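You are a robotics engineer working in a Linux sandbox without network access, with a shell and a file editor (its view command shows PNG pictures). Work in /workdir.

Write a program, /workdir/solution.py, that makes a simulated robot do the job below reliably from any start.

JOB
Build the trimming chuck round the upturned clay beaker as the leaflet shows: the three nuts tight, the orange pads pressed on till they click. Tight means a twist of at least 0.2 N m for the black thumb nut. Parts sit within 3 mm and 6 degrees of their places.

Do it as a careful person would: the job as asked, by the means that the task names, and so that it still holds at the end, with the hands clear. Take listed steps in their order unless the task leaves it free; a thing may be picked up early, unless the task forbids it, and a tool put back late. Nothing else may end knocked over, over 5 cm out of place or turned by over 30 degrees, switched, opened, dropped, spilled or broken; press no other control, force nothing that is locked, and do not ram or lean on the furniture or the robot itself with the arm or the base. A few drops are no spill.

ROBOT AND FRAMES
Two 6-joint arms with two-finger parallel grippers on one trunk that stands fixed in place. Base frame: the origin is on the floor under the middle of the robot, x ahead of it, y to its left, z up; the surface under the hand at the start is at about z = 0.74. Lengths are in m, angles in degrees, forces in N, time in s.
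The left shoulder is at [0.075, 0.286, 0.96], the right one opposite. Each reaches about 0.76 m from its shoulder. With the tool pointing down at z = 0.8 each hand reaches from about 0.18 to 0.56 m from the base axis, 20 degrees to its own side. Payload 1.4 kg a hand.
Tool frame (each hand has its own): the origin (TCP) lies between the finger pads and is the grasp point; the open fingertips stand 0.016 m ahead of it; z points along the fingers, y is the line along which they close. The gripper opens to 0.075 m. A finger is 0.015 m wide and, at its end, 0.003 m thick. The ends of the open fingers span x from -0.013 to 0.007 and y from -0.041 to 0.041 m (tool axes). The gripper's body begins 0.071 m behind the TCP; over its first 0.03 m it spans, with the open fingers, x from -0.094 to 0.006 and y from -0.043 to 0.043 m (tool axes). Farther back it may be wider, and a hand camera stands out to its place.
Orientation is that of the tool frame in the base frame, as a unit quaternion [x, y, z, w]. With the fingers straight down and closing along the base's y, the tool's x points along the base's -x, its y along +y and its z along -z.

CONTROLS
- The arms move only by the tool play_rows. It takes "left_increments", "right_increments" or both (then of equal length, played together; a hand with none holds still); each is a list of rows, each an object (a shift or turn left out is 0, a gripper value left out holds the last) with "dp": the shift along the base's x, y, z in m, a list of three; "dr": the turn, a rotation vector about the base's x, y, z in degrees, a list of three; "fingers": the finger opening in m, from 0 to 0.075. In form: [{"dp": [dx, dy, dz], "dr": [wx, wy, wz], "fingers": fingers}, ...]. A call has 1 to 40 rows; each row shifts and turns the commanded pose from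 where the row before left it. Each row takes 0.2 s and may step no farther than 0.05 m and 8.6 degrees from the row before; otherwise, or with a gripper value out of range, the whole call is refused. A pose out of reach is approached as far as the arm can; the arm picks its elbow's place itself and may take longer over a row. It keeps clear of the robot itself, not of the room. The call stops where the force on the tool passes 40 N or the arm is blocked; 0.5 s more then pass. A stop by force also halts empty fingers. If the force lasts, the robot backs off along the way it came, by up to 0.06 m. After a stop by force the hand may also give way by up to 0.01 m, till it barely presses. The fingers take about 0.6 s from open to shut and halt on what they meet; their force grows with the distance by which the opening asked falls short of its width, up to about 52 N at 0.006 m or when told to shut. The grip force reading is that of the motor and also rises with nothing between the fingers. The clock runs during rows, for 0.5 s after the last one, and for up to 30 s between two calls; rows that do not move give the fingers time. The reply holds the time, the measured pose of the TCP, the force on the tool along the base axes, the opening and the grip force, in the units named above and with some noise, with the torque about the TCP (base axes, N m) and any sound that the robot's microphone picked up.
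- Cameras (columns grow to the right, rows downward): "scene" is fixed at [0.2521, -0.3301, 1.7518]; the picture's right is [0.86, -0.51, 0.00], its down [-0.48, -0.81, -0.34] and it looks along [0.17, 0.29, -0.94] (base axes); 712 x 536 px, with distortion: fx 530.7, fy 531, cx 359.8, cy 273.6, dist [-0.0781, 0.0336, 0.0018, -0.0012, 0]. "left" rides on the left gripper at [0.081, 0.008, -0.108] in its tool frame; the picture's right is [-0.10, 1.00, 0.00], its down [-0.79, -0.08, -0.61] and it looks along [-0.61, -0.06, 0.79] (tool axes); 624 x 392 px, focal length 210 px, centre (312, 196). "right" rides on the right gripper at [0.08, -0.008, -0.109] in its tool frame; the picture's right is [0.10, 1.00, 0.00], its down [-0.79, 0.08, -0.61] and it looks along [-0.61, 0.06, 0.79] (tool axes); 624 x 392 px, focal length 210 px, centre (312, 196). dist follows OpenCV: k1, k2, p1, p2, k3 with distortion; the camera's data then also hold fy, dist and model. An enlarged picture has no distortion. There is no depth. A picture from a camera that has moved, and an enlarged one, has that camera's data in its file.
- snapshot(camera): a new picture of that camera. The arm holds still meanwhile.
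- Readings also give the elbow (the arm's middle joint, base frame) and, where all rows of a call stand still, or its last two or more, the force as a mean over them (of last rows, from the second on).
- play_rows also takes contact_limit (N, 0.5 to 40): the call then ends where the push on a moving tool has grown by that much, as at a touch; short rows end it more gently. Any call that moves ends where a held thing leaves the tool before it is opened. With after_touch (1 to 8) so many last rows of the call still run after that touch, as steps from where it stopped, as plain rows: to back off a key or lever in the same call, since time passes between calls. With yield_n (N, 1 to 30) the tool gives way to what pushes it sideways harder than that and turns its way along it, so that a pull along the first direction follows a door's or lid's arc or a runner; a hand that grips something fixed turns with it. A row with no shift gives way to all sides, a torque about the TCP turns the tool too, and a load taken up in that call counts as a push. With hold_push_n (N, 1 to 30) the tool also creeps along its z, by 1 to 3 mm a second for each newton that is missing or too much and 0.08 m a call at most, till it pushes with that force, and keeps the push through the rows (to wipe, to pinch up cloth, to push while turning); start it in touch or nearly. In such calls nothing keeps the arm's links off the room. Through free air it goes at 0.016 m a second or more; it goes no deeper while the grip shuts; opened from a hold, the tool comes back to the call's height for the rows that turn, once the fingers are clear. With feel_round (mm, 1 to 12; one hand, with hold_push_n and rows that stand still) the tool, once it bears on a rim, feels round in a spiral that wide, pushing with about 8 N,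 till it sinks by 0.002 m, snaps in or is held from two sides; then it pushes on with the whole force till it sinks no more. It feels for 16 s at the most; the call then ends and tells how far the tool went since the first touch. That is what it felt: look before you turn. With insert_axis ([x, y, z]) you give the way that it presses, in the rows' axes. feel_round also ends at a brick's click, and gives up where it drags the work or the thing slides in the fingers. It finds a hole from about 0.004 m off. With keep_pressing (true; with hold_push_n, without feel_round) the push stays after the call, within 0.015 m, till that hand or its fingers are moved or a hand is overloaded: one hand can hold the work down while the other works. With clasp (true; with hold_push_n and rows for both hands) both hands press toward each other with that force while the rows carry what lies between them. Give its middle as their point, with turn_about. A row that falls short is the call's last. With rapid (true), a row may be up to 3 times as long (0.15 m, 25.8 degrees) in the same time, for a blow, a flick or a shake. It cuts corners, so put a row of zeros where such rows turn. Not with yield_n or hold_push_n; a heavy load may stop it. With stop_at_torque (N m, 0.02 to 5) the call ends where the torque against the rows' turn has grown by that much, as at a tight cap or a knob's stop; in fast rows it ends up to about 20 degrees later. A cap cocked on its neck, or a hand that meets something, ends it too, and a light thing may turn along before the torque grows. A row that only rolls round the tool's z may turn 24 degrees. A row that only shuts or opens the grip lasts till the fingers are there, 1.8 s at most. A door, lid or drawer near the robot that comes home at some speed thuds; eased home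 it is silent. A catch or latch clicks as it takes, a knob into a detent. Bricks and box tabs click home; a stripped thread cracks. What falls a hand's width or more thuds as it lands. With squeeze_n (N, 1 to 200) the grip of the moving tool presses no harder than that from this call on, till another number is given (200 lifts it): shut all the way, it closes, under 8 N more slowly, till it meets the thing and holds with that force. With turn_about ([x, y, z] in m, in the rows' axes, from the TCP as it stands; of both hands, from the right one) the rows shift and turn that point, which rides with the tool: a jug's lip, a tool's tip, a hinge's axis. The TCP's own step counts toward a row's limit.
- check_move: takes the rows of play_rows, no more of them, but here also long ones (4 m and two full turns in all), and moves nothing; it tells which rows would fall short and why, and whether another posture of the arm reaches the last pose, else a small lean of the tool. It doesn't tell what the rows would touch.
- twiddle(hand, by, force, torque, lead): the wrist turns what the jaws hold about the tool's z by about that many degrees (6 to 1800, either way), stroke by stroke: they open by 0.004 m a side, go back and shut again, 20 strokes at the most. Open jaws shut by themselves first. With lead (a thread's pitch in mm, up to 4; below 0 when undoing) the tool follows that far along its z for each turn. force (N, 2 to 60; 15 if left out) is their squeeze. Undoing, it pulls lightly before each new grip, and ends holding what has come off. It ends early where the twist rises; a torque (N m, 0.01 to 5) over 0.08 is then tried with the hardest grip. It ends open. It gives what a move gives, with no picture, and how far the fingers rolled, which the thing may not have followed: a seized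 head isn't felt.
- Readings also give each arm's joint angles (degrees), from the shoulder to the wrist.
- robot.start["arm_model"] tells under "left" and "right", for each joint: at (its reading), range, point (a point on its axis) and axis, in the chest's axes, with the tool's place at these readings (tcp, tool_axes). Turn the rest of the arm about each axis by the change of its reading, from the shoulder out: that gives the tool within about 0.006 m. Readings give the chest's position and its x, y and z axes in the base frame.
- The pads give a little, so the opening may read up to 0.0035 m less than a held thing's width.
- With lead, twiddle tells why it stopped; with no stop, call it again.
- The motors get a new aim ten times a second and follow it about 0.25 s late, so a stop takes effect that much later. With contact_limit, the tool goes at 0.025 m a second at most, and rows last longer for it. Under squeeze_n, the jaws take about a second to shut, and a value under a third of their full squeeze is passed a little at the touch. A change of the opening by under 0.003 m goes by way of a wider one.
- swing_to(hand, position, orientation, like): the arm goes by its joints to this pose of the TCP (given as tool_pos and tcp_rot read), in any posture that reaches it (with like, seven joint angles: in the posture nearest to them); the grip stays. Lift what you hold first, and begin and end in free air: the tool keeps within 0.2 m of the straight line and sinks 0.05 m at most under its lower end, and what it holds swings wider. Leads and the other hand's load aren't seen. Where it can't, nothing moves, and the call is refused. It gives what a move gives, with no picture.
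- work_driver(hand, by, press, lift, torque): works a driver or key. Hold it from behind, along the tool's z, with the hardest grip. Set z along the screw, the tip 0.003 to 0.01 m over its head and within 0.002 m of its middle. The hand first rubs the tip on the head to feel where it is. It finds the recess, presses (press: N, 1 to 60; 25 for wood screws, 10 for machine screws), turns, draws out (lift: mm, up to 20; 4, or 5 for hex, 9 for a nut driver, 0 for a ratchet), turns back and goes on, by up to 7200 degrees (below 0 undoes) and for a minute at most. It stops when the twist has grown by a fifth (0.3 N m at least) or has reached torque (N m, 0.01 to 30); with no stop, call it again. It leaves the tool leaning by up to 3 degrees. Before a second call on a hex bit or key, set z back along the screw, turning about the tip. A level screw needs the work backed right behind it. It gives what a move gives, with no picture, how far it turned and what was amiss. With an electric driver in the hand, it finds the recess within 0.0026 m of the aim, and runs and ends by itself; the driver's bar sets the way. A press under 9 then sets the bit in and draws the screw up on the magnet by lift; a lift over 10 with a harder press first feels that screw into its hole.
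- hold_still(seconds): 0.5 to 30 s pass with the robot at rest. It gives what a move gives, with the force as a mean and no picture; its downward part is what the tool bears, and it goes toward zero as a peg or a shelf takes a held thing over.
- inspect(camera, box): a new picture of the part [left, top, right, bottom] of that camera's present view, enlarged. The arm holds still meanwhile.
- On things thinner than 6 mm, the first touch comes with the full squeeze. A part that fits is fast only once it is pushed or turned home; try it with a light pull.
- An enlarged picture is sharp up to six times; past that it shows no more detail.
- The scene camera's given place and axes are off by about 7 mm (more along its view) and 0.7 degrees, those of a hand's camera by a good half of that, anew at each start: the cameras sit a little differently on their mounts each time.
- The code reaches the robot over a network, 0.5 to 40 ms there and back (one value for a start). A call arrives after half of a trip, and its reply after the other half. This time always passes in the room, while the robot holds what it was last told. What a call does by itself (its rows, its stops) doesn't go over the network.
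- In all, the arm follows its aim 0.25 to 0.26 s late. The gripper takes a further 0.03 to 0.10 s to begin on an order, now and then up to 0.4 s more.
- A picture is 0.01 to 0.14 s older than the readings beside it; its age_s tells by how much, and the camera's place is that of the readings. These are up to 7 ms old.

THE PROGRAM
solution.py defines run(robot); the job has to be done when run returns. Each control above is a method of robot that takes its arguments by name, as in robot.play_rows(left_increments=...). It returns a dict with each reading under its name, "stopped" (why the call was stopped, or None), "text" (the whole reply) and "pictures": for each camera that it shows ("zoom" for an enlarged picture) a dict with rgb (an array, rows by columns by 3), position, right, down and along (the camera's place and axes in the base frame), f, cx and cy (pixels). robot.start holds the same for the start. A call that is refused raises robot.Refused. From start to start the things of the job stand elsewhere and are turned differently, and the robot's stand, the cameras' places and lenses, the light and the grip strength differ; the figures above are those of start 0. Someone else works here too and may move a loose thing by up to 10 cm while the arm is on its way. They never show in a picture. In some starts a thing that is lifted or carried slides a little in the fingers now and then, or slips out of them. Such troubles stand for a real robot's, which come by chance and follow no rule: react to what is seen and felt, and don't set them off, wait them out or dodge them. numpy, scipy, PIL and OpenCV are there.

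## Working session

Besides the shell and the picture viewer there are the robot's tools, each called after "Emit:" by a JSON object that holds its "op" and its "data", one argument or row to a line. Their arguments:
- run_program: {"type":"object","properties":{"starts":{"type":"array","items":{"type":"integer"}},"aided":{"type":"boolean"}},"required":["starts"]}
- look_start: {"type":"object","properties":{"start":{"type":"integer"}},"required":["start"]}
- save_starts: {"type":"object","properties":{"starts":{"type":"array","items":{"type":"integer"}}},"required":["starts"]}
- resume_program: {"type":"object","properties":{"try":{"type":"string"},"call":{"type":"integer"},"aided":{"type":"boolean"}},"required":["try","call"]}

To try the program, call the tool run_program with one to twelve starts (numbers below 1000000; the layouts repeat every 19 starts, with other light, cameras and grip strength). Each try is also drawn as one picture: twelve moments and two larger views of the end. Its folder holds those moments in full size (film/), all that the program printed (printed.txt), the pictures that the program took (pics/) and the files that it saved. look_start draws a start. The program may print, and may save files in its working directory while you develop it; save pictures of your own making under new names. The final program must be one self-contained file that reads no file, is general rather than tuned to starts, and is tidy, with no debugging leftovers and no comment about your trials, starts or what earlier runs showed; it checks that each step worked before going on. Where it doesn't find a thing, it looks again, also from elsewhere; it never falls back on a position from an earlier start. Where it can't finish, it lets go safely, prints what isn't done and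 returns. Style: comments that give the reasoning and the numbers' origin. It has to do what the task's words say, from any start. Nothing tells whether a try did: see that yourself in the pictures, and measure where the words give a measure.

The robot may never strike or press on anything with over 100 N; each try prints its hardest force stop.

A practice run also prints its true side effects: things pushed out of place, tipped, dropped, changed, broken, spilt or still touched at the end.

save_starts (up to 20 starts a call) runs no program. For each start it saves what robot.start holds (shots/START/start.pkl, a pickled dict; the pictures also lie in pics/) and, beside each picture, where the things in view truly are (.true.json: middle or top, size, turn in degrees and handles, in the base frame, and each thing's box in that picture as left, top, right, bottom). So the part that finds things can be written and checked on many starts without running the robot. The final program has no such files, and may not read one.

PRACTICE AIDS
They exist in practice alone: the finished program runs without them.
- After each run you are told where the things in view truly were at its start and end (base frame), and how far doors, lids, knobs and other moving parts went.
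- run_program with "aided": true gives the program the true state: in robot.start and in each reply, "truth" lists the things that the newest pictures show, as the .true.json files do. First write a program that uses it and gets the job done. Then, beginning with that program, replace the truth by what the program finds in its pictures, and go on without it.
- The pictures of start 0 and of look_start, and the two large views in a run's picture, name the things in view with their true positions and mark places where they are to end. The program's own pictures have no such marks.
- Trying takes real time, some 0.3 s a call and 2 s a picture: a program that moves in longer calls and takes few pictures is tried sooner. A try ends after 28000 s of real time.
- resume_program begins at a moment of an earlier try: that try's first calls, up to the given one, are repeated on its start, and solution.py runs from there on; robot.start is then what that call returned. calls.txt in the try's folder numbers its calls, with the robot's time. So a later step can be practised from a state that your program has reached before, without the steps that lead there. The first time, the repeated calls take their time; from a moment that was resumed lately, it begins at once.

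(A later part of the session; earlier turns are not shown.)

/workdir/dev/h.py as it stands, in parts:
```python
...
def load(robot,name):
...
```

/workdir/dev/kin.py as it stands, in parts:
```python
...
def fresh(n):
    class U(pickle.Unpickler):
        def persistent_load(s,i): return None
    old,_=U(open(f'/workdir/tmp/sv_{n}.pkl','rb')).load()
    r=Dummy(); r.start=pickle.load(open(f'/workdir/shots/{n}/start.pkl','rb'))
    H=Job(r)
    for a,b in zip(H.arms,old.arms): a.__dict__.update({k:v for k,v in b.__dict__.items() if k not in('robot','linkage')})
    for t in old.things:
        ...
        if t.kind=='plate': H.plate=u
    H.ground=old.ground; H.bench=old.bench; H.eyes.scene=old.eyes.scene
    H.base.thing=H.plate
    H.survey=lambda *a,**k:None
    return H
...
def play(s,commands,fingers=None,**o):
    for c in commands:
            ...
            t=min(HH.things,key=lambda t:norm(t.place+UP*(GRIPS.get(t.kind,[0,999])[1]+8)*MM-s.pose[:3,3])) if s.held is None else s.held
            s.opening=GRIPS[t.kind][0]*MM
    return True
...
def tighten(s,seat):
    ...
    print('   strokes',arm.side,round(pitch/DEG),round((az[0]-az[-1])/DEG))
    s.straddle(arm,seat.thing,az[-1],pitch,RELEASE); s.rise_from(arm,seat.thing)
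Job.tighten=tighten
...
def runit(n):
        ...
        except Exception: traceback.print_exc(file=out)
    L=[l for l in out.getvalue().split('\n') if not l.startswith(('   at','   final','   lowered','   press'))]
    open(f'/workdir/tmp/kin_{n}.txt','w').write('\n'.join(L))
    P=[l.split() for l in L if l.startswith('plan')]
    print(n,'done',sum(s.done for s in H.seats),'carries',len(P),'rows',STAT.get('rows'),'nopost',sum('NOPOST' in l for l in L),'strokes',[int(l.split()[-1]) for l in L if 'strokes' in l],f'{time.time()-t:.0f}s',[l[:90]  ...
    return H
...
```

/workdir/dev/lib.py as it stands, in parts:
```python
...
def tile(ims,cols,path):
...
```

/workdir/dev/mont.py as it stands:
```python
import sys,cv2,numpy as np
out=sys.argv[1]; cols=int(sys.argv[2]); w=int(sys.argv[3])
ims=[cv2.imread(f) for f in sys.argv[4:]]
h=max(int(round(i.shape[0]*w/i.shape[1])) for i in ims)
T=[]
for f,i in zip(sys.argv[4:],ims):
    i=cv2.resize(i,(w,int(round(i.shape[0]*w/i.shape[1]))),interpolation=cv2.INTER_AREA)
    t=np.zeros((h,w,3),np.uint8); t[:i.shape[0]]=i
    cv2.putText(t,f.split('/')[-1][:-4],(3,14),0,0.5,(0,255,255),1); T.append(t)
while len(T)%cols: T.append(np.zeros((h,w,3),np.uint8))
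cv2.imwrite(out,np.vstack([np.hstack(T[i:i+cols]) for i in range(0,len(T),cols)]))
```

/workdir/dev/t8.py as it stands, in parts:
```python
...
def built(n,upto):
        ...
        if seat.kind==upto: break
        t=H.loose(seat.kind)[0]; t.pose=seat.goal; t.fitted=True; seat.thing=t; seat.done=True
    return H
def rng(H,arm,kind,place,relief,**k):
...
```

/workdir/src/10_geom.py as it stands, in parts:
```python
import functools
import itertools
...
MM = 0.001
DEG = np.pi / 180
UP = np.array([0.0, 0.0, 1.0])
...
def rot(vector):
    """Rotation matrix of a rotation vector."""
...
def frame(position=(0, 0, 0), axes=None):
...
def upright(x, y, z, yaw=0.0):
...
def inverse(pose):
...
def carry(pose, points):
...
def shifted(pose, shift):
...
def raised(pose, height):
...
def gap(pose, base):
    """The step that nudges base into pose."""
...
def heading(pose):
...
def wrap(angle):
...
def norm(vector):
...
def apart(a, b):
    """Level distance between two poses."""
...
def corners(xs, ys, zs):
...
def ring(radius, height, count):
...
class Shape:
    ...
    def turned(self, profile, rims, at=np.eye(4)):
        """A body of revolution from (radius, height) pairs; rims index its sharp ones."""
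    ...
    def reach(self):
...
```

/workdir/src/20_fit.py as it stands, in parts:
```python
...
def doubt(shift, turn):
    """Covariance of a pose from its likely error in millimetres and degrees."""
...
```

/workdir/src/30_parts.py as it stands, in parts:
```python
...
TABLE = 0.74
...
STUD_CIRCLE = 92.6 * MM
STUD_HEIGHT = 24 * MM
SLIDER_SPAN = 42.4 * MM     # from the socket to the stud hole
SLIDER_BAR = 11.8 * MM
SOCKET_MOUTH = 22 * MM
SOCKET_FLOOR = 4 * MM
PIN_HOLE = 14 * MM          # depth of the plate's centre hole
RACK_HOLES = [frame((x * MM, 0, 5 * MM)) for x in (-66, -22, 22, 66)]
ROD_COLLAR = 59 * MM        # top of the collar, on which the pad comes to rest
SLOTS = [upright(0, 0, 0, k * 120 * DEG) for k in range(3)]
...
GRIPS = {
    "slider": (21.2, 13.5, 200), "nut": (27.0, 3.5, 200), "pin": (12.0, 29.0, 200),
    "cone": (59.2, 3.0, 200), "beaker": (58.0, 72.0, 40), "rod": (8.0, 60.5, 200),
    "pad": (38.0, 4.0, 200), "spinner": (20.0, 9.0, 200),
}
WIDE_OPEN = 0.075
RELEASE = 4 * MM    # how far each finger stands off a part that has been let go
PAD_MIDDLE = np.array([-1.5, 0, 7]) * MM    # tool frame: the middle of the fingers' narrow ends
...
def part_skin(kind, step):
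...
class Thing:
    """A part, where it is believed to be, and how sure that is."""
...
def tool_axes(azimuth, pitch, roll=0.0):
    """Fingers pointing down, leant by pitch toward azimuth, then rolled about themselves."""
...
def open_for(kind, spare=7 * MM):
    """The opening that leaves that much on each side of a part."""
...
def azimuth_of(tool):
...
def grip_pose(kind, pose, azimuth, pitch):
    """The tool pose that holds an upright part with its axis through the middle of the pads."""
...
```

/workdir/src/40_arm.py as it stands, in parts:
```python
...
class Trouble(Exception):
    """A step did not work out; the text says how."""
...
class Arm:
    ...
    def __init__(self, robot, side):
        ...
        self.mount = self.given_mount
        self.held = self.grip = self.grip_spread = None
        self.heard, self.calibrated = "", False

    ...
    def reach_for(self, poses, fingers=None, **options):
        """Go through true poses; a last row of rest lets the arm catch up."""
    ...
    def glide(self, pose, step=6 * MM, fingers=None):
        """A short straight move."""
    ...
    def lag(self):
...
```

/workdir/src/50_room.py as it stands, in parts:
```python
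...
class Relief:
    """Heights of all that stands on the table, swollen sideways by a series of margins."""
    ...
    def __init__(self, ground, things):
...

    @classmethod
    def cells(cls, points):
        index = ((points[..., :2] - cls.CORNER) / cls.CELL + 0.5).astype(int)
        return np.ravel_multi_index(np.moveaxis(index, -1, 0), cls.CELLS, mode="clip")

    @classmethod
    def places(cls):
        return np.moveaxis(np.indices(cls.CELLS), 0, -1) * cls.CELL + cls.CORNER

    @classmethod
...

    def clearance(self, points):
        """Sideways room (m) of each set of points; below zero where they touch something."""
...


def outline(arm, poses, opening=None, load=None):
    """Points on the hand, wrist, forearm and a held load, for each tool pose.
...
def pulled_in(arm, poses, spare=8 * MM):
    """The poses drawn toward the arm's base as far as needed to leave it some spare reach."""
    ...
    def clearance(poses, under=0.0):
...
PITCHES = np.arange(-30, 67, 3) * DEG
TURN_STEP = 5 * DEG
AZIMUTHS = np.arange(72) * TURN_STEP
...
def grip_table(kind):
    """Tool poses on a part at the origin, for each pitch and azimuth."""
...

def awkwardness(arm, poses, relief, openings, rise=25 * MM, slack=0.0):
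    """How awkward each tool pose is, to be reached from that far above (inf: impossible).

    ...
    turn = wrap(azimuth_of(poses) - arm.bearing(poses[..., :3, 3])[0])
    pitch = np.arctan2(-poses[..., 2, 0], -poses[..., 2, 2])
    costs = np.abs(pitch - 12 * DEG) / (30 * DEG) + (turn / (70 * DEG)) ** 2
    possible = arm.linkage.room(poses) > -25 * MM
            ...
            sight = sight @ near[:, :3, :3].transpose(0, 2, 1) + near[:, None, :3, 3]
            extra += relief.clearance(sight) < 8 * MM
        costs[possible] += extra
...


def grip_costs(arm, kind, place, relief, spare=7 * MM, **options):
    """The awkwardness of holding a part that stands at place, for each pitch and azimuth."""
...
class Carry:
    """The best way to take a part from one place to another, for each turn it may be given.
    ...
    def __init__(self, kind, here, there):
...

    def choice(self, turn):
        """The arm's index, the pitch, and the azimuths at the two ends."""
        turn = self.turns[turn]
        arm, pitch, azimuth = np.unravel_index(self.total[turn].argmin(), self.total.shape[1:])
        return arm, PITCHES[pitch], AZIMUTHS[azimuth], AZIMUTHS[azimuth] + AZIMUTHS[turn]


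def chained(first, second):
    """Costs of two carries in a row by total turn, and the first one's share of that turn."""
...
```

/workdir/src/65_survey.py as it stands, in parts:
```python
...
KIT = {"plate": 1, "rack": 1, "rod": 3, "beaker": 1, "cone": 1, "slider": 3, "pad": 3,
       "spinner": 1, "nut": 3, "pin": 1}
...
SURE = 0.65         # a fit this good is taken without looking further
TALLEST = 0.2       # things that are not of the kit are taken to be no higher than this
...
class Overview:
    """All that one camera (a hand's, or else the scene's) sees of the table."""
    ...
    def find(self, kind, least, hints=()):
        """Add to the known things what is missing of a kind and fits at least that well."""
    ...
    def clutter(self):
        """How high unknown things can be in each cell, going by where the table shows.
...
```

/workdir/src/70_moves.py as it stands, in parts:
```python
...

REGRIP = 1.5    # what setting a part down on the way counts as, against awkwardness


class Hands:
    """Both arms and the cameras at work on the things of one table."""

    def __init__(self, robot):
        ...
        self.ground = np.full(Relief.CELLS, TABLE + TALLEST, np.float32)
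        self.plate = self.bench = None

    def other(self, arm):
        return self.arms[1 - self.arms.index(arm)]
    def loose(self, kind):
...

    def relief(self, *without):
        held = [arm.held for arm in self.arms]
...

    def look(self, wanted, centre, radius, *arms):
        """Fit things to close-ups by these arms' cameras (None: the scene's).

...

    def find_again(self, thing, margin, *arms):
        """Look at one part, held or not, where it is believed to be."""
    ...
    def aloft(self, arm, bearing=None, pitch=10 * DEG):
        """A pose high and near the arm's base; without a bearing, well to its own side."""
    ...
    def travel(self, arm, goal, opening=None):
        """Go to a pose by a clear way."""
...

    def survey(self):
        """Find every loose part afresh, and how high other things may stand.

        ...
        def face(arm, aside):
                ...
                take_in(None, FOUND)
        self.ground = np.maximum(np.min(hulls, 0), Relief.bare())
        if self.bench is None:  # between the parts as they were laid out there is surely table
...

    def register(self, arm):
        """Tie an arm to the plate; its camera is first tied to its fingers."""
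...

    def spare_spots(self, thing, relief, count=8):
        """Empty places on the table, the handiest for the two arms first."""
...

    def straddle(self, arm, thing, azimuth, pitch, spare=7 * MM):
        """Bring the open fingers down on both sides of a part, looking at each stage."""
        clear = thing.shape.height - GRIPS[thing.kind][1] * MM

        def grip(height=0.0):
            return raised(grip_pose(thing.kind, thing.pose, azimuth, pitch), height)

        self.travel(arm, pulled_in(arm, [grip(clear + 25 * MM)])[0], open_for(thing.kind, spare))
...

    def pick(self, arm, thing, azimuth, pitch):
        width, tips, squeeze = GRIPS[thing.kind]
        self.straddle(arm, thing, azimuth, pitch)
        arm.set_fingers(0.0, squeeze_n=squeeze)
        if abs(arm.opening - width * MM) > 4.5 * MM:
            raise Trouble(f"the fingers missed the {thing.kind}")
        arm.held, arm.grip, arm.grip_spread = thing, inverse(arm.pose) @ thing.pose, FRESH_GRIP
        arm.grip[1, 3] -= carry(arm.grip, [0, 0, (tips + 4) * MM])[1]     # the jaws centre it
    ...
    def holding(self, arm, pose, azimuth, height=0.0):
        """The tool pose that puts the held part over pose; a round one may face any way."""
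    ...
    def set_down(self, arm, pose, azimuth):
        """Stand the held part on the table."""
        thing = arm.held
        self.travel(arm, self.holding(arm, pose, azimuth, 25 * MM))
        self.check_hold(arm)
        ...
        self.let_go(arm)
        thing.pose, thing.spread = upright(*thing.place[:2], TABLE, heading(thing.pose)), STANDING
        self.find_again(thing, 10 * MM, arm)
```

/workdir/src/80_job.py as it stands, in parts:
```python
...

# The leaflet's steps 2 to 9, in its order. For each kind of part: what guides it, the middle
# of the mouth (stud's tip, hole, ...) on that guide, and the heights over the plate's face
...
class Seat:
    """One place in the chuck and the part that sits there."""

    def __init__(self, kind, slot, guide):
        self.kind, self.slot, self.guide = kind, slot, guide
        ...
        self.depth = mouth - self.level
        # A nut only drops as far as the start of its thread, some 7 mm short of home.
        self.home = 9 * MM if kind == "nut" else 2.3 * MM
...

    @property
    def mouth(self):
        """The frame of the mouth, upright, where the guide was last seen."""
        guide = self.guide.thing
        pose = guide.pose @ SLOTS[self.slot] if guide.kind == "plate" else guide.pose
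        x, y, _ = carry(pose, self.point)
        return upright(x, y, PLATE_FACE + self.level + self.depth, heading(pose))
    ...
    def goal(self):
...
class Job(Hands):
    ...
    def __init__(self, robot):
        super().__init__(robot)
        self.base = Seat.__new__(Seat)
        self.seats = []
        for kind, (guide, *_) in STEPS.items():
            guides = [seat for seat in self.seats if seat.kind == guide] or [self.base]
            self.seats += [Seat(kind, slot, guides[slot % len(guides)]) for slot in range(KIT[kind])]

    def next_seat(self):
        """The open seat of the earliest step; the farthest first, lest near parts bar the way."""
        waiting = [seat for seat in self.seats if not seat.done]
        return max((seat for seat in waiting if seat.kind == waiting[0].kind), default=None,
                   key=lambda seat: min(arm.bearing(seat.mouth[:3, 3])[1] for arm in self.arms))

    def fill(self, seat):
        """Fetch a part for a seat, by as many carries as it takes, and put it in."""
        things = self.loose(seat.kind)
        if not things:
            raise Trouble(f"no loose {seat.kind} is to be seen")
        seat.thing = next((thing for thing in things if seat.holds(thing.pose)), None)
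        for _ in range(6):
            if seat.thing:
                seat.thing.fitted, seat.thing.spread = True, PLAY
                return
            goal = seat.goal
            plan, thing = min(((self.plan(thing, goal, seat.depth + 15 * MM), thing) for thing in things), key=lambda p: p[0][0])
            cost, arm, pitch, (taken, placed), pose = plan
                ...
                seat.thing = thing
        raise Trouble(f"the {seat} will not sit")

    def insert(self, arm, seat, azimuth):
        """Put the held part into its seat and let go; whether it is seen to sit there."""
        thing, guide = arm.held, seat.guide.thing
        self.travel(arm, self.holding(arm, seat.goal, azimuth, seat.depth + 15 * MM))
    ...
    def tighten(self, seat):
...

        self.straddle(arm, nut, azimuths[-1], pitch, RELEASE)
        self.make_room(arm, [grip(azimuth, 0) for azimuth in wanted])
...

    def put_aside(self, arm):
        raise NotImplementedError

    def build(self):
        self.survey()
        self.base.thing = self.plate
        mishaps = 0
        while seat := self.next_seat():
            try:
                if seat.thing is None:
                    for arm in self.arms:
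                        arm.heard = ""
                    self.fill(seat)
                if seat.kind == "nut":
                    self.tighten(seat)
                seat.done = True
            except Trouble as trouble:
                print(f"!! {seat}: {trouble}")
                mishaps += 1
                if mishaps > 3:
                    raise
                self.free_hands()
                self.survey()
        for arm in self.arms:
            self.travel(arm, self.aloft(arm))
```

```bash
cd /workdir/dev; cat > t9.py <<'E'
from t8 import *
import lib
for n in (17,12,2):
  for kind,tipss in (('pad',(4,6,8,10,11)),('rod',(60.5,63,65))):
    H=built(n,kind); rel=H.relief()
    seat=max((s for s in H.seats if s.kind==kind),key=lambda s:s.goal[0,3])
    for tips in tipss:
        GRIPS[kind]=(GRIPS[kind][0],tips,200); grip_table.cache_clear()
        print(n,seat,tips,*[rng(H,a,kind,seat.goal[:3,3],rel,spare=RELEASE,rise=seat.depth+.015) for a in H.arms],sep=' | ')
E
python t9.py; cut -c1-200 ../runs/024_start16/log.txt; ls ../runs/024_start16/pics | grep png | wc -l; python - <<'E'
import json,glob,cv2
fs=[f for f in sorted(glob.glob('/workdir/runs/024_start16/pics/*zoom*.json')) if json.load(open(f))['f']<600 and abs(json.load(open(f))['cx']-(360 if json.load(open(f))['f']>400 else 312))<15 and (json.load(open(f))['f']<215 or json.load(open(f))['f']>500)]
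print(fs); import os; os.system('python mont.py ../tmp/m.png 3 520 '+' '.join(f.replace('.json','.png') for f in fs))
E
```

```text
17 | pad 1 | 4 | - | -
17 | pad 1 | 6 | - | -
17 | pad 1 | 8 | - | r p39..39 best 7.2@39,50
17 | pad 1 | 10 | - | r p39..42 best 6.6@42,50
17 | pad 1 | 11 | - | r p39..45 best 5.8@45,60
17 | rod 1 | 60.5 | l p60..66 best 3.7@66,-35 | r p39..66 best 3.9@57,-30
17 | rod 1 | 63 | l p60..66 best 3.8@66,-35 | r p39..66 best 3.9@57,-30
17 | rod 1 | 65 | l p60..66 best 3.8@66,-35 | r p39..66 best 3.9@57,-30
12 | pad 3 | 4 | - | -
12 | pad 3 | 6 | - | r p36..36 best 6.0@36,-5
12 | pad 3 | 8 | - | r p36..39 best 5.4@39,-5
12 | pad 3 | 10 | - | r p36..45 best 5.0@42,-5
12 | pad 3 | 11 | - | r p36..45 best 5.0@45,-5
12 | rod 3 | 60.5 | - | r p57..66 best 6.8@66,75
12 | rod 3 | 63 | - | r p51..66 best 5.5@66,75
12 | rod 3 | 65 | - | r p54..66 best 5.5@66,75
2 | pad 1 | 4 | - | r p33..33 best 4.5@33,5
2 | pad 1 | 6 | - | r p33..36 best 4.6@33,5
2 | pad 1 | 8 | - | r p33..39 best 4.6@33,5
2 | pad 1 | 10 | - | r p33..45 best 4.0@36,5
2 | pad 1 | 11 | - | r p33..45 best 3.8@39,5
2 | rod 1 | 60.5 | l p66..66 best 7.8@66,-70 | r p60..66 best 7.1@66,80
2 | rod 1 | 63 | l p66..66 best 7.9@66,-70 | r p33..66 best 6.9@33,5
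2 | rod 1 | 65 | l p66..66 best 8.0@66,-70 | r p33..66 best 7.0@33,5
  find[scene] plate [(0.66, 0.574, -0.263)]
[20] look {'plate': 0.93}
  find[scene] beaker [(0.82, 0.552, -0.494)]
  find[scene] cone [(0.93, 0.306, -0.539)]
  find[scene] slider [(0.92, 0.457, -0.087), (0.88, 0.519, 0.043), (0.63, 0.208, -0.002)]
  find[scene] pad [(0.99, 0.337, -0.136), (0.94, 0.441, 0.15), (0.84, 0.633, 0.06)]
  find[scene] spinner [(0.54, 0.309, -0.439)]
  find[scene] nut [(0.87, 0.438, 0.014), (0.85, 0.368, 0.16), (0.48, 0.656, 0.671), (0.46, 0.35, -0.277)]
  find[scene] pin [(0.76, 0.433, -0.189)]
[76] look {'plate': 0.89} ld[-5.59  3.55  5.59  2.1  -1.1  -1.8 ]
[91] look {'plate': 0.92} rd[-12.37   5.61   1.96  -0.52   0.99   1.18]
  find[right] rack [(0.86, 0.411, -0.433)]
  find[right] rod [(0.99, 0.413, -0.415)]
  find[scene] rod [(0.82, 0.411, -0.46), (0.78, 0.41, -0.504)]
MISSING {} cal [array([-5.01,  6.3 ,  9.39]), array([-3.62, -4.69,  7.35])]
SAVED sv_16 at call 111
104
['/workdir/runs/024_start16/pics/082_zoom.json', '/workdir/runs/024_start16/pics/088_zoom.json', '/workdir/runs/024_start16/pics/098_zoom.json', '/workdir/runs/024_start16/pics/106_zoom.json']
```

View /workdir/tmp/m.png

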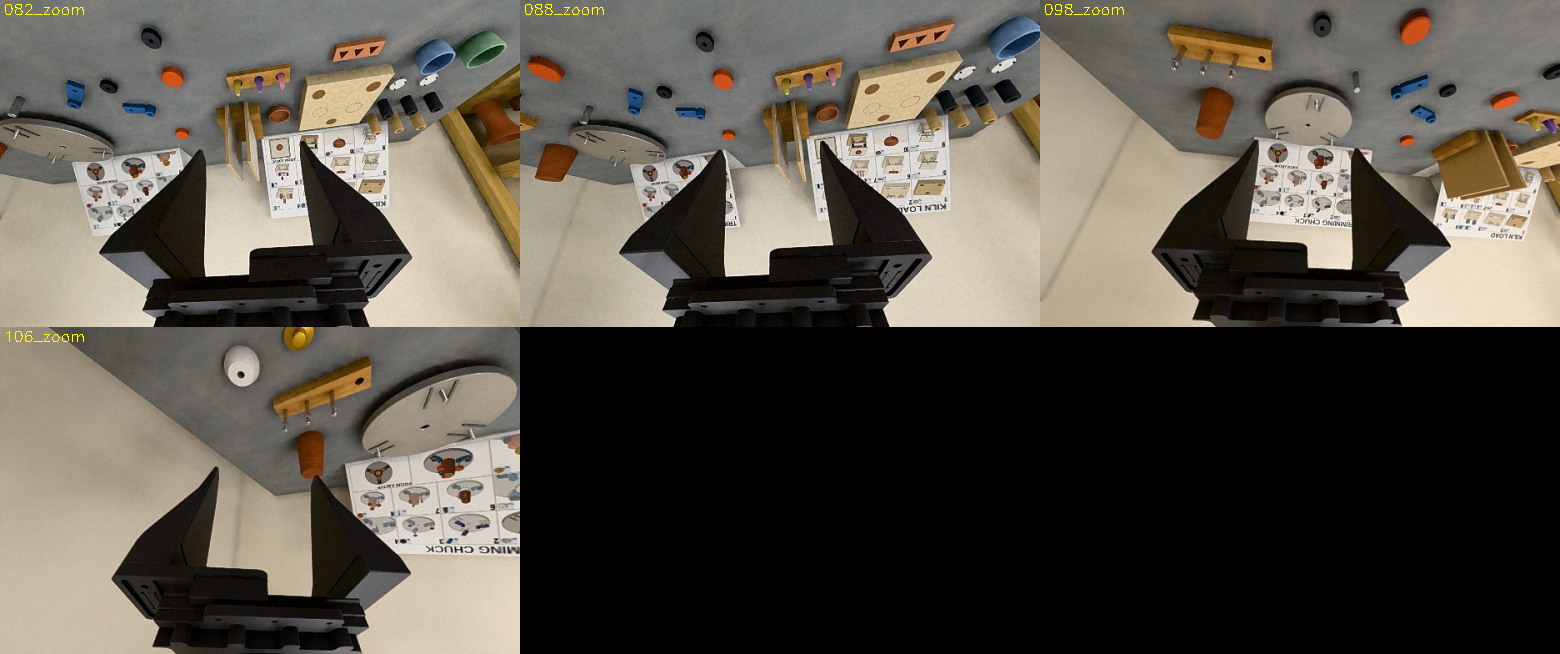

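```bash
cd /workdir; python - <<'E'
def sub(f,a,b,n=1):
    s=open(f).read(); assert s.count(a)>=1,(f,a); open(f,'w').write(s.replace(a,b) if n==0 else s.replace(a,b,n))
def between(f,a,b,new):
    s=open(f).read(); i=s.index(a); j=s.index(b,i) if b else len(s); open(f,'w').write(s[:i]+new+s[j:])
P,R,M,J,S='src/30_parts.py','src/50_room.py','src/70_moves.py','src/80_job.py','src/65_survey.py'
sub(P,'''WIDE_OPEN = 0.075
''','''# Behind the beaker a leaning hand needs more height, so there these are held this much higher.
HIGHER = {"rod": 3 * MM, "pad": 6.5 * MM}
# For dragging: the radius of a part's foot, and the flat places on top where a fingertip may bear.
FLATS = {
    "slider": (20 * MM, np.array([(24, 0, 11.6), (51, 0, 11.6)]) * MM),
    "nut": (9 * MM, np.array([(0, 0, 14)]) * MM),
    "cone": (29 * MM, np.r_[[(0, 0, 24)], ring(13, 24, 8)] * MM),
    "pad": (17 * MM, np.r_[[(0, 0, 18)], ring(9, 18, 8)] * MM),
    "spinner": (21 * MM, np.r_[[(0, 0, 19.4)], ring(4, 19.4, 8), ring(16, 6.2, 16)] * MM),
}
WIDE_OPEN = 0.075
''')
between(R,'''    @classmethod
    def bare(cls):''','    def clearance','''    @classmethod
    def bare(cls, arms):
        """The table, and the beam that carries the arms with the berth the controller gives it."""
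        places = cls.places()
        left, right = (places - arm.error[:2] for arm in arms)
        x, y = np.moveaxis(np.where(places[..., 1:] > 0, left, right), -1, 0)
        return np.where((x < 0.16) & (np.abs(y) < 0.455), 0.915, TABLE).astype(np.float32)

''')
sub(S,"Relief.bare()","Relief.bare(eyes.arms)")
sub(M,"        self.plate = self.bench = None\n","        self.plate = self.bench = None\n        self.ghosts = []    # parts as they will stand in the finished chuck\n")
between(M,"    def relief(self","    def look(",'''    def relief(self, *without, extra=()):
        absent = [*without, *(arm.held for arm in self.arms)]
        return Relief(self.ground, [*extra, *(thing for thing in self.things if thing not in absent)])

''')
between(M,"    def survey(self):","    def register(",'''    def face(self, arm, aside):
        """Hold a hand aloft, looking that far to its own side of the plate (None: out of the way)."""
        if aside is None:
            return self.travel(arm, self.aloft(arm), WIDE_OPEN)
        ahead = np.clip(arm.bearing(self.plate.place)[0], -1, 1) if self.plate else 0.0
        bearing = ahead + (aside if arm.side == "left" else -aside)
        self.travel(arm, self.aloft(arm, bearing, 30 * DEG), WIDE_OPEN)

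    def anchor(self):
        """Find the plate; as first seen it fixes the frame that cameras and arms are fitted into."""
        for aside, least in ((None, 0.55), (0.0, 0.55), (40 * DEG, FOUND), (None, FOUND)):
            for arm in self.arms:
                self.face(arm, aside)
            Overview(self.eyes).find("plate", least)
            if self.things:
                self.plate = self.things[0]
                self.plate.spread, self.plate.fitted = None, True
                self.look([self.plate], self.plate.place, 0.13, None)
                return
        raise Trouble("the plate is nowhere to be seen")

    def survey(self):
        """Find every loose part afresh, and how high other things may stand.

        The scene camera looks with the arms aside and with them ahead, as each hides some of
        the table. The hands' cameras add views from the side. Doubtful fits are taken last.
        """
        for arm in self.arms:
            self.face(arm, None)
        hints = [thing for thing in self.things if not thing.fitted] + self.ghosts
        self.things[:] = [thing for thing in self.things if thing.fitted]
        self.ground = np.full_like(self.ground, TABLE + TALLEST)
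        hulls = []

        def take_in(arm, least):
            view = Overview(self.eyes, arm)
            for kind in KIT:
                view.find(kind, least, [thing.pose for thing in hints if thing.kind == kind])
            hulls.append(view.clutter())

        take_in(None, SURE)
        for arm in self.arms:
            self.face(arm, 0.0)
        take_in(None, SURE)
        registered = [arm for arm in self.arms if self.register(arm)]
        for arm in registered:
            take_in(arm, SURE)
            self.face(arm, 40 * DEG)
            take_in(arm, SURE)
        for least, aside in itertools.product((0.55, FOUND), (20 * DEG, -20 * DEG, None)):
            for arm in self.arms:
                if len(self.things) < sum(KIT.values()):
                    self.face(arm, aside)
                    take_in(arm if arm in registered and aside else None, least)
        self.ground = np.maximum(np.min(hulls, 0), Relief.bare(self.arms))
        if self.bench is None:  # between the parts as they were laid out there is surely table
            self.bench = ConvexHull([thing.place[:2] for thing in self.things], qhull_options="QJ")

''')
between(M,"    def spare_spots(","    def straddle(",'''    def costs(self, kind, place, relief, **options):
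        """The awkwardness of holding a part at a place, by arm, pitch and azimuth."""
        return np.array([grip_costs(arm, kind, place, relief, **options) for arm in self.arms])

    def spare_spots(self, thing, relief, count=8):
        """Empty places on the table, the handiest for the two arms first."""
        height = relief.layers[0].reshape(relief.CELLS)
        room = ndimage.distance_transform_edt(height < TABLE + MM)[::5, ::5] * relief.CELL
        places = relief.places()[::5, ::5]
        radius = np.abs(np.array(thing.shape.bounds)[:, :2]).max()
        distances = np.array([arm.bearing(places)[1] for arm in self.arms])
        costs = (np.abs(distances - 0.38).max(0) + 0.3 * norm(places - self.plate.place[:2])
                 - np.minimum(room, radius + 0.05))
        costs[(room < radius + 0.022) | (distances.min(0) > 0.55) | ~self.on_table(places)] = np.inf
        spots = []
        while len(spots) < count and np.isfinite(costs.min()):
            spots.append(np.r_[places.reshape(-1, 2)[costs.argmin()], TABLE])
            costs[norm(places - spots[-1][:2]) < 0.05] = np.inf
        return spots

    def on_table(self, places):
        sides = self.bench.equations
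        return (places[..., :2] @ sides[:, :2].T + sides[:, 2]).max(-1) < 0.04

    def plan(self, thing, goal, rise):
        """The next move toward a goal that is entered from that far above.

        Where no one grip suits both ends, the part goes by way of a spare spot, where
        it can change hands and pitch and be turned.
        """
        kind, relief = thing.kind, self.relief(thing)
        turn = round(wrap(heading(goal) - heading(thing.pose)) / TURN_STEP) % len(AZIMUTHS)
        moves = []
        for lift in {0.0, HIGHER.get(kind, 0.0)}:
            here = self.costs(kind, thing.place + UP * lift, relief)
            there = self.costs(kind, goal[:3, 3] + UP * lift, relief, spare=RELEASE, rise=rise)
            there += SHALLOW * (lift > 0)
            direct = Carry(kind, here, there)
            moves.append(Move(direct.costs[turn], thing, *direct.choice(turn, self.arms), lift, goal))
            if kind == "rod" or moves[-1].cost <= here.min() + there.min() + REGRIP:
                continue    # a rod will not stand on the table
            for place in self.spare_spots(thing, relief):
                spot = self.costs(kind, place + UP * lift, relief, slack=3 * MM)
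                first, onward = Carry(kind, here, spot), Carry(kind, spot, there).costs
                onward = np.minimum(onward, chained(Carry(kind, spot, spot).costs, onward)[0] + REGRIP)
                total, share = (table[turn] for table in chained(first.costs, onward))
                pose = upright(*place, heading(thing.pose) + AZIMUTHS[share])
                moves.append(Move(total + REGRIP, thing, *first.choice(share, self.arms), lift, pose))
        return min(moves, key=lambda move: move.cost)

''')
sub(M,'''REGRIP = 1.5    # what setting a part down on the way counts as, against awkwardness
''','''REGRIP = 1.5    # what setting a part down on the way counts as, against awkwardness
SHALLOW = 1.0   # and what a higher, shallower grip does

# One carry: the azimuths at which the part is taken and placed, and the pose it goes to.
Move = collections.namedtuple("Move", "cost thing arm pitch taken placed lift goal")
''')
sub('src/10_geom.py',"import functools","import collections\nimport functools")
sub(R,"def choice(self, turn):","def choice(self, turn, arms):")
sub(R,"The arm's index, the pitch","The arm, the pitch")
sub(R,"return arm, PITCHES[pitch]","return arms[arm], PITCHES[pitch]")
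sub(M,"def straddle(self, arm, thing, azimuth, pitch, spare=7 * MM):","def straddle(self, arm, thing, azimuth, pitch, lift=0.0, spare=7 * MM):")
sub(M,'''        clear = thing.shape.height - GRIPS[thing.kind][1] * MM

        def grip(height=0.0):
            return raised(grip_pose(thing.kind, thing.pose, azimuth, pitch), height)
''','''        clear = thing.shape.height - GRIPS[thing.kind][1] * MM - lift

        def grip(height=0.0):
            return raised(grip_pose(thing.kind, thing.pose, azimuth, pitch), lift + height)
''')
sub(M,'''    def pick(self, arm, thing, azimuth, pitch):
        width, tips, squeeze = GRIPS[thing.kind]
        self.straddle(arm, thing, azimuth, pitch)
''','''    def pick(self, move):
        arm, thing = move.arm, move.thing
        print("plan", thing.kind, round(move.cost, 2), arm.side, round(move.pitch / DEG), round(wrap(move.taken) / DEG), round(wrap(move.placed) / DEG), move.lift, thing.place, move.goal[:3, 3])  # DEV
        width, tips, squeeze = GRIPS[thing.kind]
        self.straddle(arm, thing, move.taken, move.pitch, move.lift)
''')
open(M,'a').write('''
    def put_aside(self, arm):
        """Stand the held part on a spare spot, or a rod in an empty hole of the rack."""
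        thing, relief = arm.held, self.relief()
        if thing.kind == "rod":
            holes = [rack.pose @ hole for rack in self.loose("rack") for hole in RACK_HOLES]
            rods = [rod for rod in self.loose("rod") if rod is not thing]
            goals = [hole for hole in holes if all(apart(hole, rod.pose) > 0.02 for rod in rods)]
            goals = sorted(goals, key=lambda hole: apart(hole, arm.taken_from))[:1]
        else:
            goals = [upright(*place) for place in self.spare_spots(thing, relief)]
        options = [goal @ upright(0, 0, 0, azimuth) for goal in goals for azimuth in AZIMUTHS]
        tools = np.array(options).reshape(-1, 4, 4) @ inverse(arm.grip)
        costs = awkwardness(arm, tools, relief, [open_for(thing.kind)], slack=3 * MM)
        if not np.isfinite(costs).any():
            raise Trouble(f"there is no place to put the {thing.kind}")
        self.set_down(arm, options[costs.argmin()], azimuth_of(tools[costs.argmin()]))

    # ------------------------------------------------------------ parts that no hand can take

    def takeable(self, thing, *without, extra=()):
        relief = self.relief(thing, *without, extra=extra)
        return np.isfinite(self.costs(thing.kind, thing.place, relief, slack=MM).min())

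    def carry_off(self, thing):
        """Carry a part to a spare spot that the finished chuck leaves open; whether that can be done."""
        here = self.costs(thing.kind, thing.place, self.relief(thing))
        later, moves = self.relief(thing, extra=self.ghosts), []
        for place in self.spare_spots(thing, later) if np.isfinite(here.min()) else ():
            way = Carry(thing.kind, here, self.costs(thing.kind, place, later, slack=3 * MM))
            turn = way.costs.argmin()
            pose = upright(*place, heading(thing.pose) + AZIMUTHS[turn])
            moves.append(Move(way.costs[turn], thing, *way.choice(turn, self.arms), 0.0, pose))
        move = min(moves, key=lambda move: move.cost, default=None)
        if move is None or not np.isfinite(move.cost):
            return False
        self.pick(move)
        self.set_down(move.arm, move.goal, move.placed)
        return True

    def free_up(self, thing, later=()):
        """See to it that a part can be taken, even once the later things stand in the chuck."""
        for _ in range(4):
            if self.takeable(thing, extra=later):
                return
            neighbours = [other for other in self.things if other.kind not in ("rack", "rod")
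                          and not other.fitted and 0 < apart(other.pose, thing.pose) < 0.2]
            if not (self.carry_off(thing) or self.drag(thing, later) or any(
                    self.takeable(thing, other) and self.carry_off(other) for other in neighbours)):
                break
        raise Trouble(f"no hand can take the {thing.kind}")

    def bearings(self, thing):
        """Ways to bear on a part with the shut fingertips, as (cost, arm, pose, point borne on).

        Rolled so that its camera is to the side, a hand can lean and reach farther than it grips.
        """
        relief, found = self.relief(), []
        tips = corners((-5, 6.5), (-2.6, 2.6), (16,)) * MM
        for arm in self.arms:
            ahead = arm.bearing(thing.place)[0]
            axes = np.array([tool_axes(ahead + turn * DEG, pitch * DEG, roll * DEG)
                             for turn in range(-60, 61, 10) for pitch in range(0, 73, 3) for roll in (-90, 0, 90)])
            ends = tips @ axes.transpose(0, 2, 1)
            low = ends[..., 2:] < ends[..., 2:].min(1, keepdims=True) + 0.1 * MM
            for point in carry(thing.pose, FLATS[thing.kind][1]):
                poses = np.tile(np.eye(4), (len(axes), 1, 1))
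                poses[:, :3, :3], poses[:, :3, 3] = axes, point - (ends * low).sum(1) / low.sum(1)
                above = frame(UP * 3 * MM) @ poses
                costs = awkwardness(arm, above, relief, [0.0], rise=8 * MM, view=False)
                found += [(costs[i], arm, poses[i], point) for i in np.argsort(costs)[:6] if costs[i] < np.inf]
        return found

    def drag(self, thing, later):
        """Slide a part under a fingertip to where it can be taken; whether there is such a way."""
        if thing.kind not in FLATS:
            return False
        relief, options = self.relief(thing), []
        ahead, bearings = self.relief(thing, extra=later), self.bearings(thing)
        body = carry(thing.pose, part_skin(thing.kind, 5 * MM)) + MM * UP
        for angle, length in itertools.product(np.arange(0, 360, 20) * DEG, (0.04, 0.07, 0.11)):
            way = rot(UP * angle)[:, 0]
            shifts = np.outer(np.linspace(0, length, 12), way)
            if (not self.on_table(thing.place + shifts[-1])
                    or relief.clearance(body + shifts[1:, None]).min() < 8 * MM):
                continue
            gain = self.costs(thing.kind, thing.place + shifts[-1], ahead, slack=4 * MM).min()
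            for cost, arm, pose, point in bearings:
                # Borne on too near its leading edge, a part would tip rather than slide.
                lever = (FLATS[thing.kind][0] - (point - thing.middle) @ way) / (point[2] - TABLE)
                cost += min(gain, 12) + 20 * length + 8 * max(1.1 - lever, 0)
                options.append((cost, len(options), arm, pose, shifts))
        for cost, _, arm, pose, shifts in sorted(options):
            poses = [shifted(pose, shift) for shift in shifts]
            if (arm.room(poses).min() > 2 * MM
                    and relief.clearance(outline(arm, poses, 0.0)).min() > 3 * MM):
                print("drag", thing.kind, round(cost, 1), arm.side, pose[:3, 2], pose[:3, 1], (pose[:3, 3] - thing.place) / MM, shifts[-1] / MM)  # DEV
                self.slide(arm, thing, inverse(thing.pose) @ pose, shifts)
                return True
        return False

    def slide(self, arm, thing, bearing, shifts):
        """Bear on a part with a few newtons, the tool posed so on it, and take it along the shifts."""
        self.travel(arm, pulled_in(arm, [raised(thing.pose @ bearing, 30 * MM)])[0], 40 * MM)
        self.find_again(thing, 25 * MM, arm)
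        arm.glide(raised(thing.pose @ bearing, 8 * MM))
        self.find_again(thing, 10 * MM, arm)
        pose = thing.pose @ bearing
        arm.glide(raised(pose, 4 * MM), fingers=0.0)
        for height in np.arange(0, -12, -1.5) * MM:
            arm.reach_for([raised(pose, height)])
            print("   bear", round(height / MM, 1), np.round(arm.lag[:3] / MM, 1), arm.force, np.round(gap(arm.pose, pose)[:3] / MM, 1))  # DEV
            if arm.lag[2] > 3.5 * MM:
                break
        arm.reach_for([shifted(pose, shift + UP * height) for shift in shifts])
        print("   slid", np.round(arm.lag[:3] / MM, 1), arm.force)  # DEV
        arm.reach_for([shifted(pose, shifts[-1] + UP * rise * MM) for rise in (0, 3, 6)])
        arm.glide(pulled_in(arm, [raised(arm.pose, 25 * MM)])[0], fingers=40 * MM)
        thing.pose, thing.spread = shifted(thing.pose, shifts[-1]), doubt((8, 8, 0.2), (0.1, 0.1, 10))
        self.find_again(thing, 35 * MM, arm)
''')
sub(M,"        arm.held, arm.grip, arm.grip_spread = thing,","        arm.taken_from = thing.pose\n        arm.held, arm.grip, arm.grip_spread = thing,")
sub('src/40_arm.py',"self.held = self.grip = self.grip_spread = None","self.held = self.grip = self.grip_spread = self.taken_from = None")
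sub(M,'''        """Stand the held part on the table."""
        thing = arm.held
        self.travel(arm, self.holding(arm, pose, azimuth, 25 * MM))''','''        """Stand the held part on the table or in the rack."""
        thing = arm.held
        self.travel(arm, self.holding(arm, pose, azimuth, 30 * MM))''')
sub(M,"upright(*thing.place[:2], TABLE, heading(thing.pose))","upright(*thing.place[:2], pose[2, 3], heading(thing.pose))")
sub(R,"rise=25 * MM, slack=0.0):","rise=25 * MM, slack=0.0, view=True):")
sub(R,"extra += relief.clearance(sight) < 8 * MM","extra += view * (relief.clearance(sight) < 8 * MM)")
sub(R,"    pitch = np.arctan2(-poses[..., 2, 0], -poses[..., 2, 2])\n    costs = np.abs(pitch - 12 * DEG) / (30 * DEG) + (turn / (70 * DEG)) ** 2","    pitch = np.arctan2(-poses[..., 2, 0], -poses[..., 2, 2])\n    costs = np.abs(pitch - 12 * DEG) / (30 * DEG) + (turn / (70 * DEG)) ** 2")

# ---- job
between(J,"# The leaflet's steps","PLAY =",'''# The leaflet's steps 2 to 9, in its order. For each kind of part: what guides it, the middle of
# the mouth (stud's tip, hole, ...) on that guide, the heights over the plate's face of that mouth
# and of the part's underside when it is home, and how far from the plate's middle it then stands.
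SOCKET_CIRCLE = STUD_CIRCLE - SLIDER_SPAN
STEPS = {
    "slider": ("plate", (STUD_CIRCLE, 0, STUD_HEIGHT), STUD_HEIGHT, 0.0, SOCKET_CIRCLE),
    "nut": ("plate", (STUD_CIRCLE, 0, STUD_HEIGHT), STUD_HEIGHT, SLIDER_BAR, STUD_CIRCLE),
    "pin": ("plate", (0, 0, 0), 0.0, -PIN_HOLE, 0.0),
    "cone": ("pin", (0, 0, 46 * MM), 46 * MM - PIN_HOLE, 0.0, 0.0),
    "beaker": ("cone", (0, 0, 10 * MM), 46 * MM - PIN_HOLE, 0.0, 0.0),
    "rod": ("slider", (0, 0, SOCKET_MOUTH), SOCKET_MOUTH, SOCKET_FLOOR, SOCKET_CIRCLE),
    "pad": ("rod", (0, 0, 72 * MM), SOCKET_FLOOR + 72 * MM, SOCKET_FLOOR + ROD_COLLAR, SOCKET_CIRCLE),
    "spinner": ("beaker", (0, 0, 105 * MM), 105 * MM, 105 * MM, 0.0),
}
''')
between(J,"    def __init__(self, kind, slot, guide):","        # A nut only drops",'''    def __init__(self, kind, slot, plate, below):
        self.kind, self.slot, self.plate, self.below = kind, slot, plate, below
        self.thing, self.done = None, False
        self.point, mouth, self.level, radius = STEPS[kind][1:]
        self.depth = mouth - self.level
        self.ghost = Thing(kind, plate.pose @ SLOTS[slot] @ frame((radius, 0, self.level)))
''')
sub(J,'''    @property
    def mouth(self):''','''    @property
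    def guide(self):
        return self.below.thing if self.below else self.plate

    @property
    def mouth(self):''')
sub(J,'''        guide = self.guide.thing
        pose = guide.pose @ SLOTS[self.slot] if guide.kind == "plate" else guide.pose
''','''        pose = self.guide.pose if self.below else self.plate.pose @ SLOTS[self.slot]
''')
between(J,"        self.base = Seat.__new__","    def next_seat",'''        self.seats = []

    def lay_out(self):
        self.anchor()
        for kind, (guide, *_) in STEPS.items():
            below = [seat for seat in self.seats if seat.kind == guide] or [None]
            self.seats += [Seat(kind, slot, self.plate, below[slot % len(below)]) for slot in range(KIT[kind])]
        self.survey()
        self.ghosts = [seat.ghost for seat in self.seats]

    def look_ahead(self):
        """Fetch now, while the plate is still low, what the growing chuck would put out of reach."""
        order = list(STEPS)
        for kind in order:
            later = [ghost for ghost in self.ghosts if order.index(ghost.kind) <= order.index(kind)]
            gone = [thing for earlier in order[:order.index(kind)] for thing in self.loose(earlier)]
            for thing in self.loose(kind):
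                on_table = thing.place[2] < TABLE + 2 * MM
                if on_table and not self.takeable(thing, *gone, extra=later):
                    self.free_up(thing, later)

''')
between(J,"            goal = seat.goal\n            plan, thing","        raise Trouble(f\"the {seat} will not sit\")",'''            goal, rise = seat.goal, seat.depth + 15 * MM
            move = min((self.plan(thing, goal, rise) for thing in things), key=lambda move: move.cost)
            things = [move.thing]
            if not np.isfinite(move.cost):
                if self.takeable(move.thing):
                    raise Trouble(f"no hand can put the {seat} in")
                self.free_up(move.thing)
                continue
            self.pick(move)
            if move.goal is not goal:
                self.set_down(move.arm, move.goal, move.placed)
            elif self.insert(move.arm, seat, move.placed):
                seat.thing = move.thing
''')
sub(J,"thing, guide = arm.held, seat.guide.thing","thing, guide = arm.held, seat.guide")
sub(J,"self.straddle(arm, nut, azimuths[-1], pitch, RELEASE)","self.straddle(arm, nut, azimuths[-1], pitch, spare=RELEASE)")
between(J,"    def put_aside(self, arm):","    def build","")
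sub(J,'''        self.survey()
        self.base.thing = self.plate
        mishaps = 0
        while seat := self.next_seat():
            try:
''','''        if not self.seats:
            self.lay_out()
        mishaps, checked = 0, False
        while seat := self.next_seat():
            try:
                if not checked:
                    checked = True
                    self.look_ahead()
''')
s=open('dev/kin.py').read()
s=s.replace("    H.base.thing=H.plate\n    H.survey=lambda *a,**k:None","    H.survey=H.anchor=lambda *a,**k:None\n    H.ground=np.maximum(np.where(old.ground==np.float32(.915),TABLE,old.ground),Relief.bare(H.arms)); H.lay_out()")
s=s.replace("az[-1],pitch,RELEASE)","az[-1],pitch,spare=RELEASE)").replace("    for a,b in zip(H.arms,old.arms): a.__dict__.update","    for a,b in zip(H.arms,old.arms): a.__dict__.update")
s=s.replace("s.opening=GRIPS[t.kind][0]*MM","s.opening=GRIPS[t.kind][0]*MM if sys._getframe(1).f_code.co_name=='set_fingers' else 0.0")
s=s.replace("'   lowered','   press'","'   lowered','   press','   bear'").replace("l.startswith(('!!','   SHORT'))","l.startswith(('!!','   SHORT','drag'))").replace("l[:90]","l[:130]")
open('dev/kin.py','w').write(s)
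E
export OMP_NUM_THREADS=1 OPENBLAS_NUM_THREADS=1; (python dev/kin.py 7 10 15 & python dev/kin.py 17 18 12; wait)
```

```text
17 done 13 carries 15 rows 1479 nopost 0 strokes [80, 110, 170] 30s ['!! pad 3: no hand can put the pad 3 in']
7 done 16 carries 18 rows 1877 nopost 0 strokes [135, 170, 170] 36s ['drag pad 4.0 right [ 0.87  0.04 -0.5 ] [-0.5  -0.02 -0.87] [-6.22 -6.14 28.25] [-30.64  25.71   0.  ]']
10 done 0 carries 0 rows None nopost 0 strokes [] 3s ['!! slider 1: no hand can take the slider']
18 done 16 carries 17 rows 1825 nopost 0 strokes [85, 155, 170] 39s ['drag spinner 7.3 right [ 0.73  0.26 -0.63] [-0.59 -0.21 -0.78] [-13.25  -5.71  31.49] [-55.    95.26   0.  ]']
15 done 16 carries 17 rows 1950 nopost 0 strokes [125, 170, 170] 39s ['drag nut 8.2 left [ 0.87 -0.01 -0.5 ] [ 0.5  -0.    0.87] [-12.56  -0.64  24.25] [-70.   0.   0.]']
12 done 16 carries 18 rows 1851 nopost 0 strokes [65, 135, 170] 32s []
```

```bash
cd /workdir/dev
grep plan ../tmp/kin_17.txt | tail -4; sed -i 's/t=H.loose(seat.kind)\[0\]; t.pose=seat.goal/t=H.loose(seat.kind)[0]; t.pose=seat.goal/' t8.py; cat > t9.py <<'E'
from t8 import *
H=built(17,'pad'); rel=H.relief()
for seat in H.seats:
  if seat.kind=='pad':
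    for lift in (0,.0065): print(seat,seat.goal[:2,3],lift,*[rng(H,a,'pad',seat.goal[:3,3]+UP*lift,rel,spare=RELEASE,rise=seat.depth+.015) for a in H.arms],sep=' | ')
H=fresh(10); t=min(H.loose('slider'),key=lambda t:t.place[0]); a=H.arms[0]
print(t.place*1000,heading(t.pose)/DEG,a.error[:3]*1000, len(H.bearings(t)), H.on_table(t.place+np.array([[0,.04,0],[0.04,0.02,0],[-.04,0,0]])))
g=H.relief().layers[0].reshape(Relief.CELLS)
i,j=((t.place[:2]-Relief.CORNER)/Relief.CELL).astype(int)
print((((g[i+40:i-50:-5,j+60:j-30:-5]-TABLE)*1000).round().astype(int)))
E
python t9.py
```

```text
plan rod 5.37 right 51 0 -30 0.0 [ 0.47 -0.31  0.75] [ 0.64 -0.12  0.78]
plan rod 3.66 right 36 5 30 0.0 [ 0.47 -0.27  0.75] [ 0.64 -0.2   0.78]
plan rod 2.07 right 30 -10 5 0.0 [ 0.47 -0.36  0.74] [ 0.56 -0.16  0.78]
plan pad 7.97 right 45 40 60 0.006500000000000001 [0.46 0.04 0.74] [ 0.64 -0.12  0.84]
pad 1 | [ 0.64 -0.12] | 0 | - | -
pad 1 | [ 0.64 -0.12] | 0.0065 | - | r p39..45 best 5.8@45,60
pad 2 | [ 0.56 -0.16] | 0 | l p51..66 best 2.9@66,-5 | r p15..66 best 1.0@24,0
pad 2 | [ 0.56 -0.16] | 0.0065 | l p51..66 best 2.9@66,-5 | r p15..66 best 1.0@24,0
pad 3 | [ 0.64 -0.2 ] | 0 | - | -
pad 3 | [ 0.64 -0.2 ] | 0.0065 | - | -
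[123.93 474.64 739.99] 159.07574509147338 [-3.48 -0.17 -4.01] 0 [ True  True  True]
[[  0   0   0   0   0   4   0   0   0   0   0   0   0   0   0   0   0   0]
 [  0   0   0   0  13  13  13   0   0   0   0   0   0   0   0   0   0   0]
 [  0   0   0   0  13  13  13   0   0   0   0   0   0   0   0   0   0   0]
 [  0   0   0   0   0   0   0   0   0   0   0   0   0   0   0   0   0   0]
 [ 20   0   0   0   0   0   0   0   0   0   0   0   0   0   0   0   0   0]
 [  0   0   0  10   0  10  30  30   0   0   0   0   0   0 175 175 175 175]
 [  0   0  30   0   0  40   0   0   0   0   0   0   0   0 175 175 175 175]
 [ 10  30   0   0   0   0   0   0   0   0   0   0  22   0 175 175 175 175]
 [  0  40   0   0   0   0   0   0   0   0   0   0  22  21 175 175 175 175]
 [  0   0   0   0   0   0   0   0   0   0   0  12  12   0 175 175 175 175]
 [  0   0   0   0   0   0   0   0   0   0  12  12  12   0 175 175 175 175]
 [  0   0   0   0   0   0   0   0   0   0  12  12  12   0 175 175 175 175]
 [  0   0   0   0   0   0   0   0   0  11  12  12   0   0 175 175 175 175]
 [  0   0   0   0   0   0   0   0   0   0   0  12   0   0 175 175 175 175]
 [  0   0   0   0   0   0   0   0   0   0   0   0   0   0 175 175 175 175]
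 [  0   0   0   0   0   0   0   0   0   0   0   0   0   0 175 175 175 175]
 [  0   0   0   0   0   0   0   0   0   0   0   0   0   0 175 175 175 175]
 [  0   0   0   0   0   0   0   0   0   0   0   0   0   0 175 175 175 175]]
```

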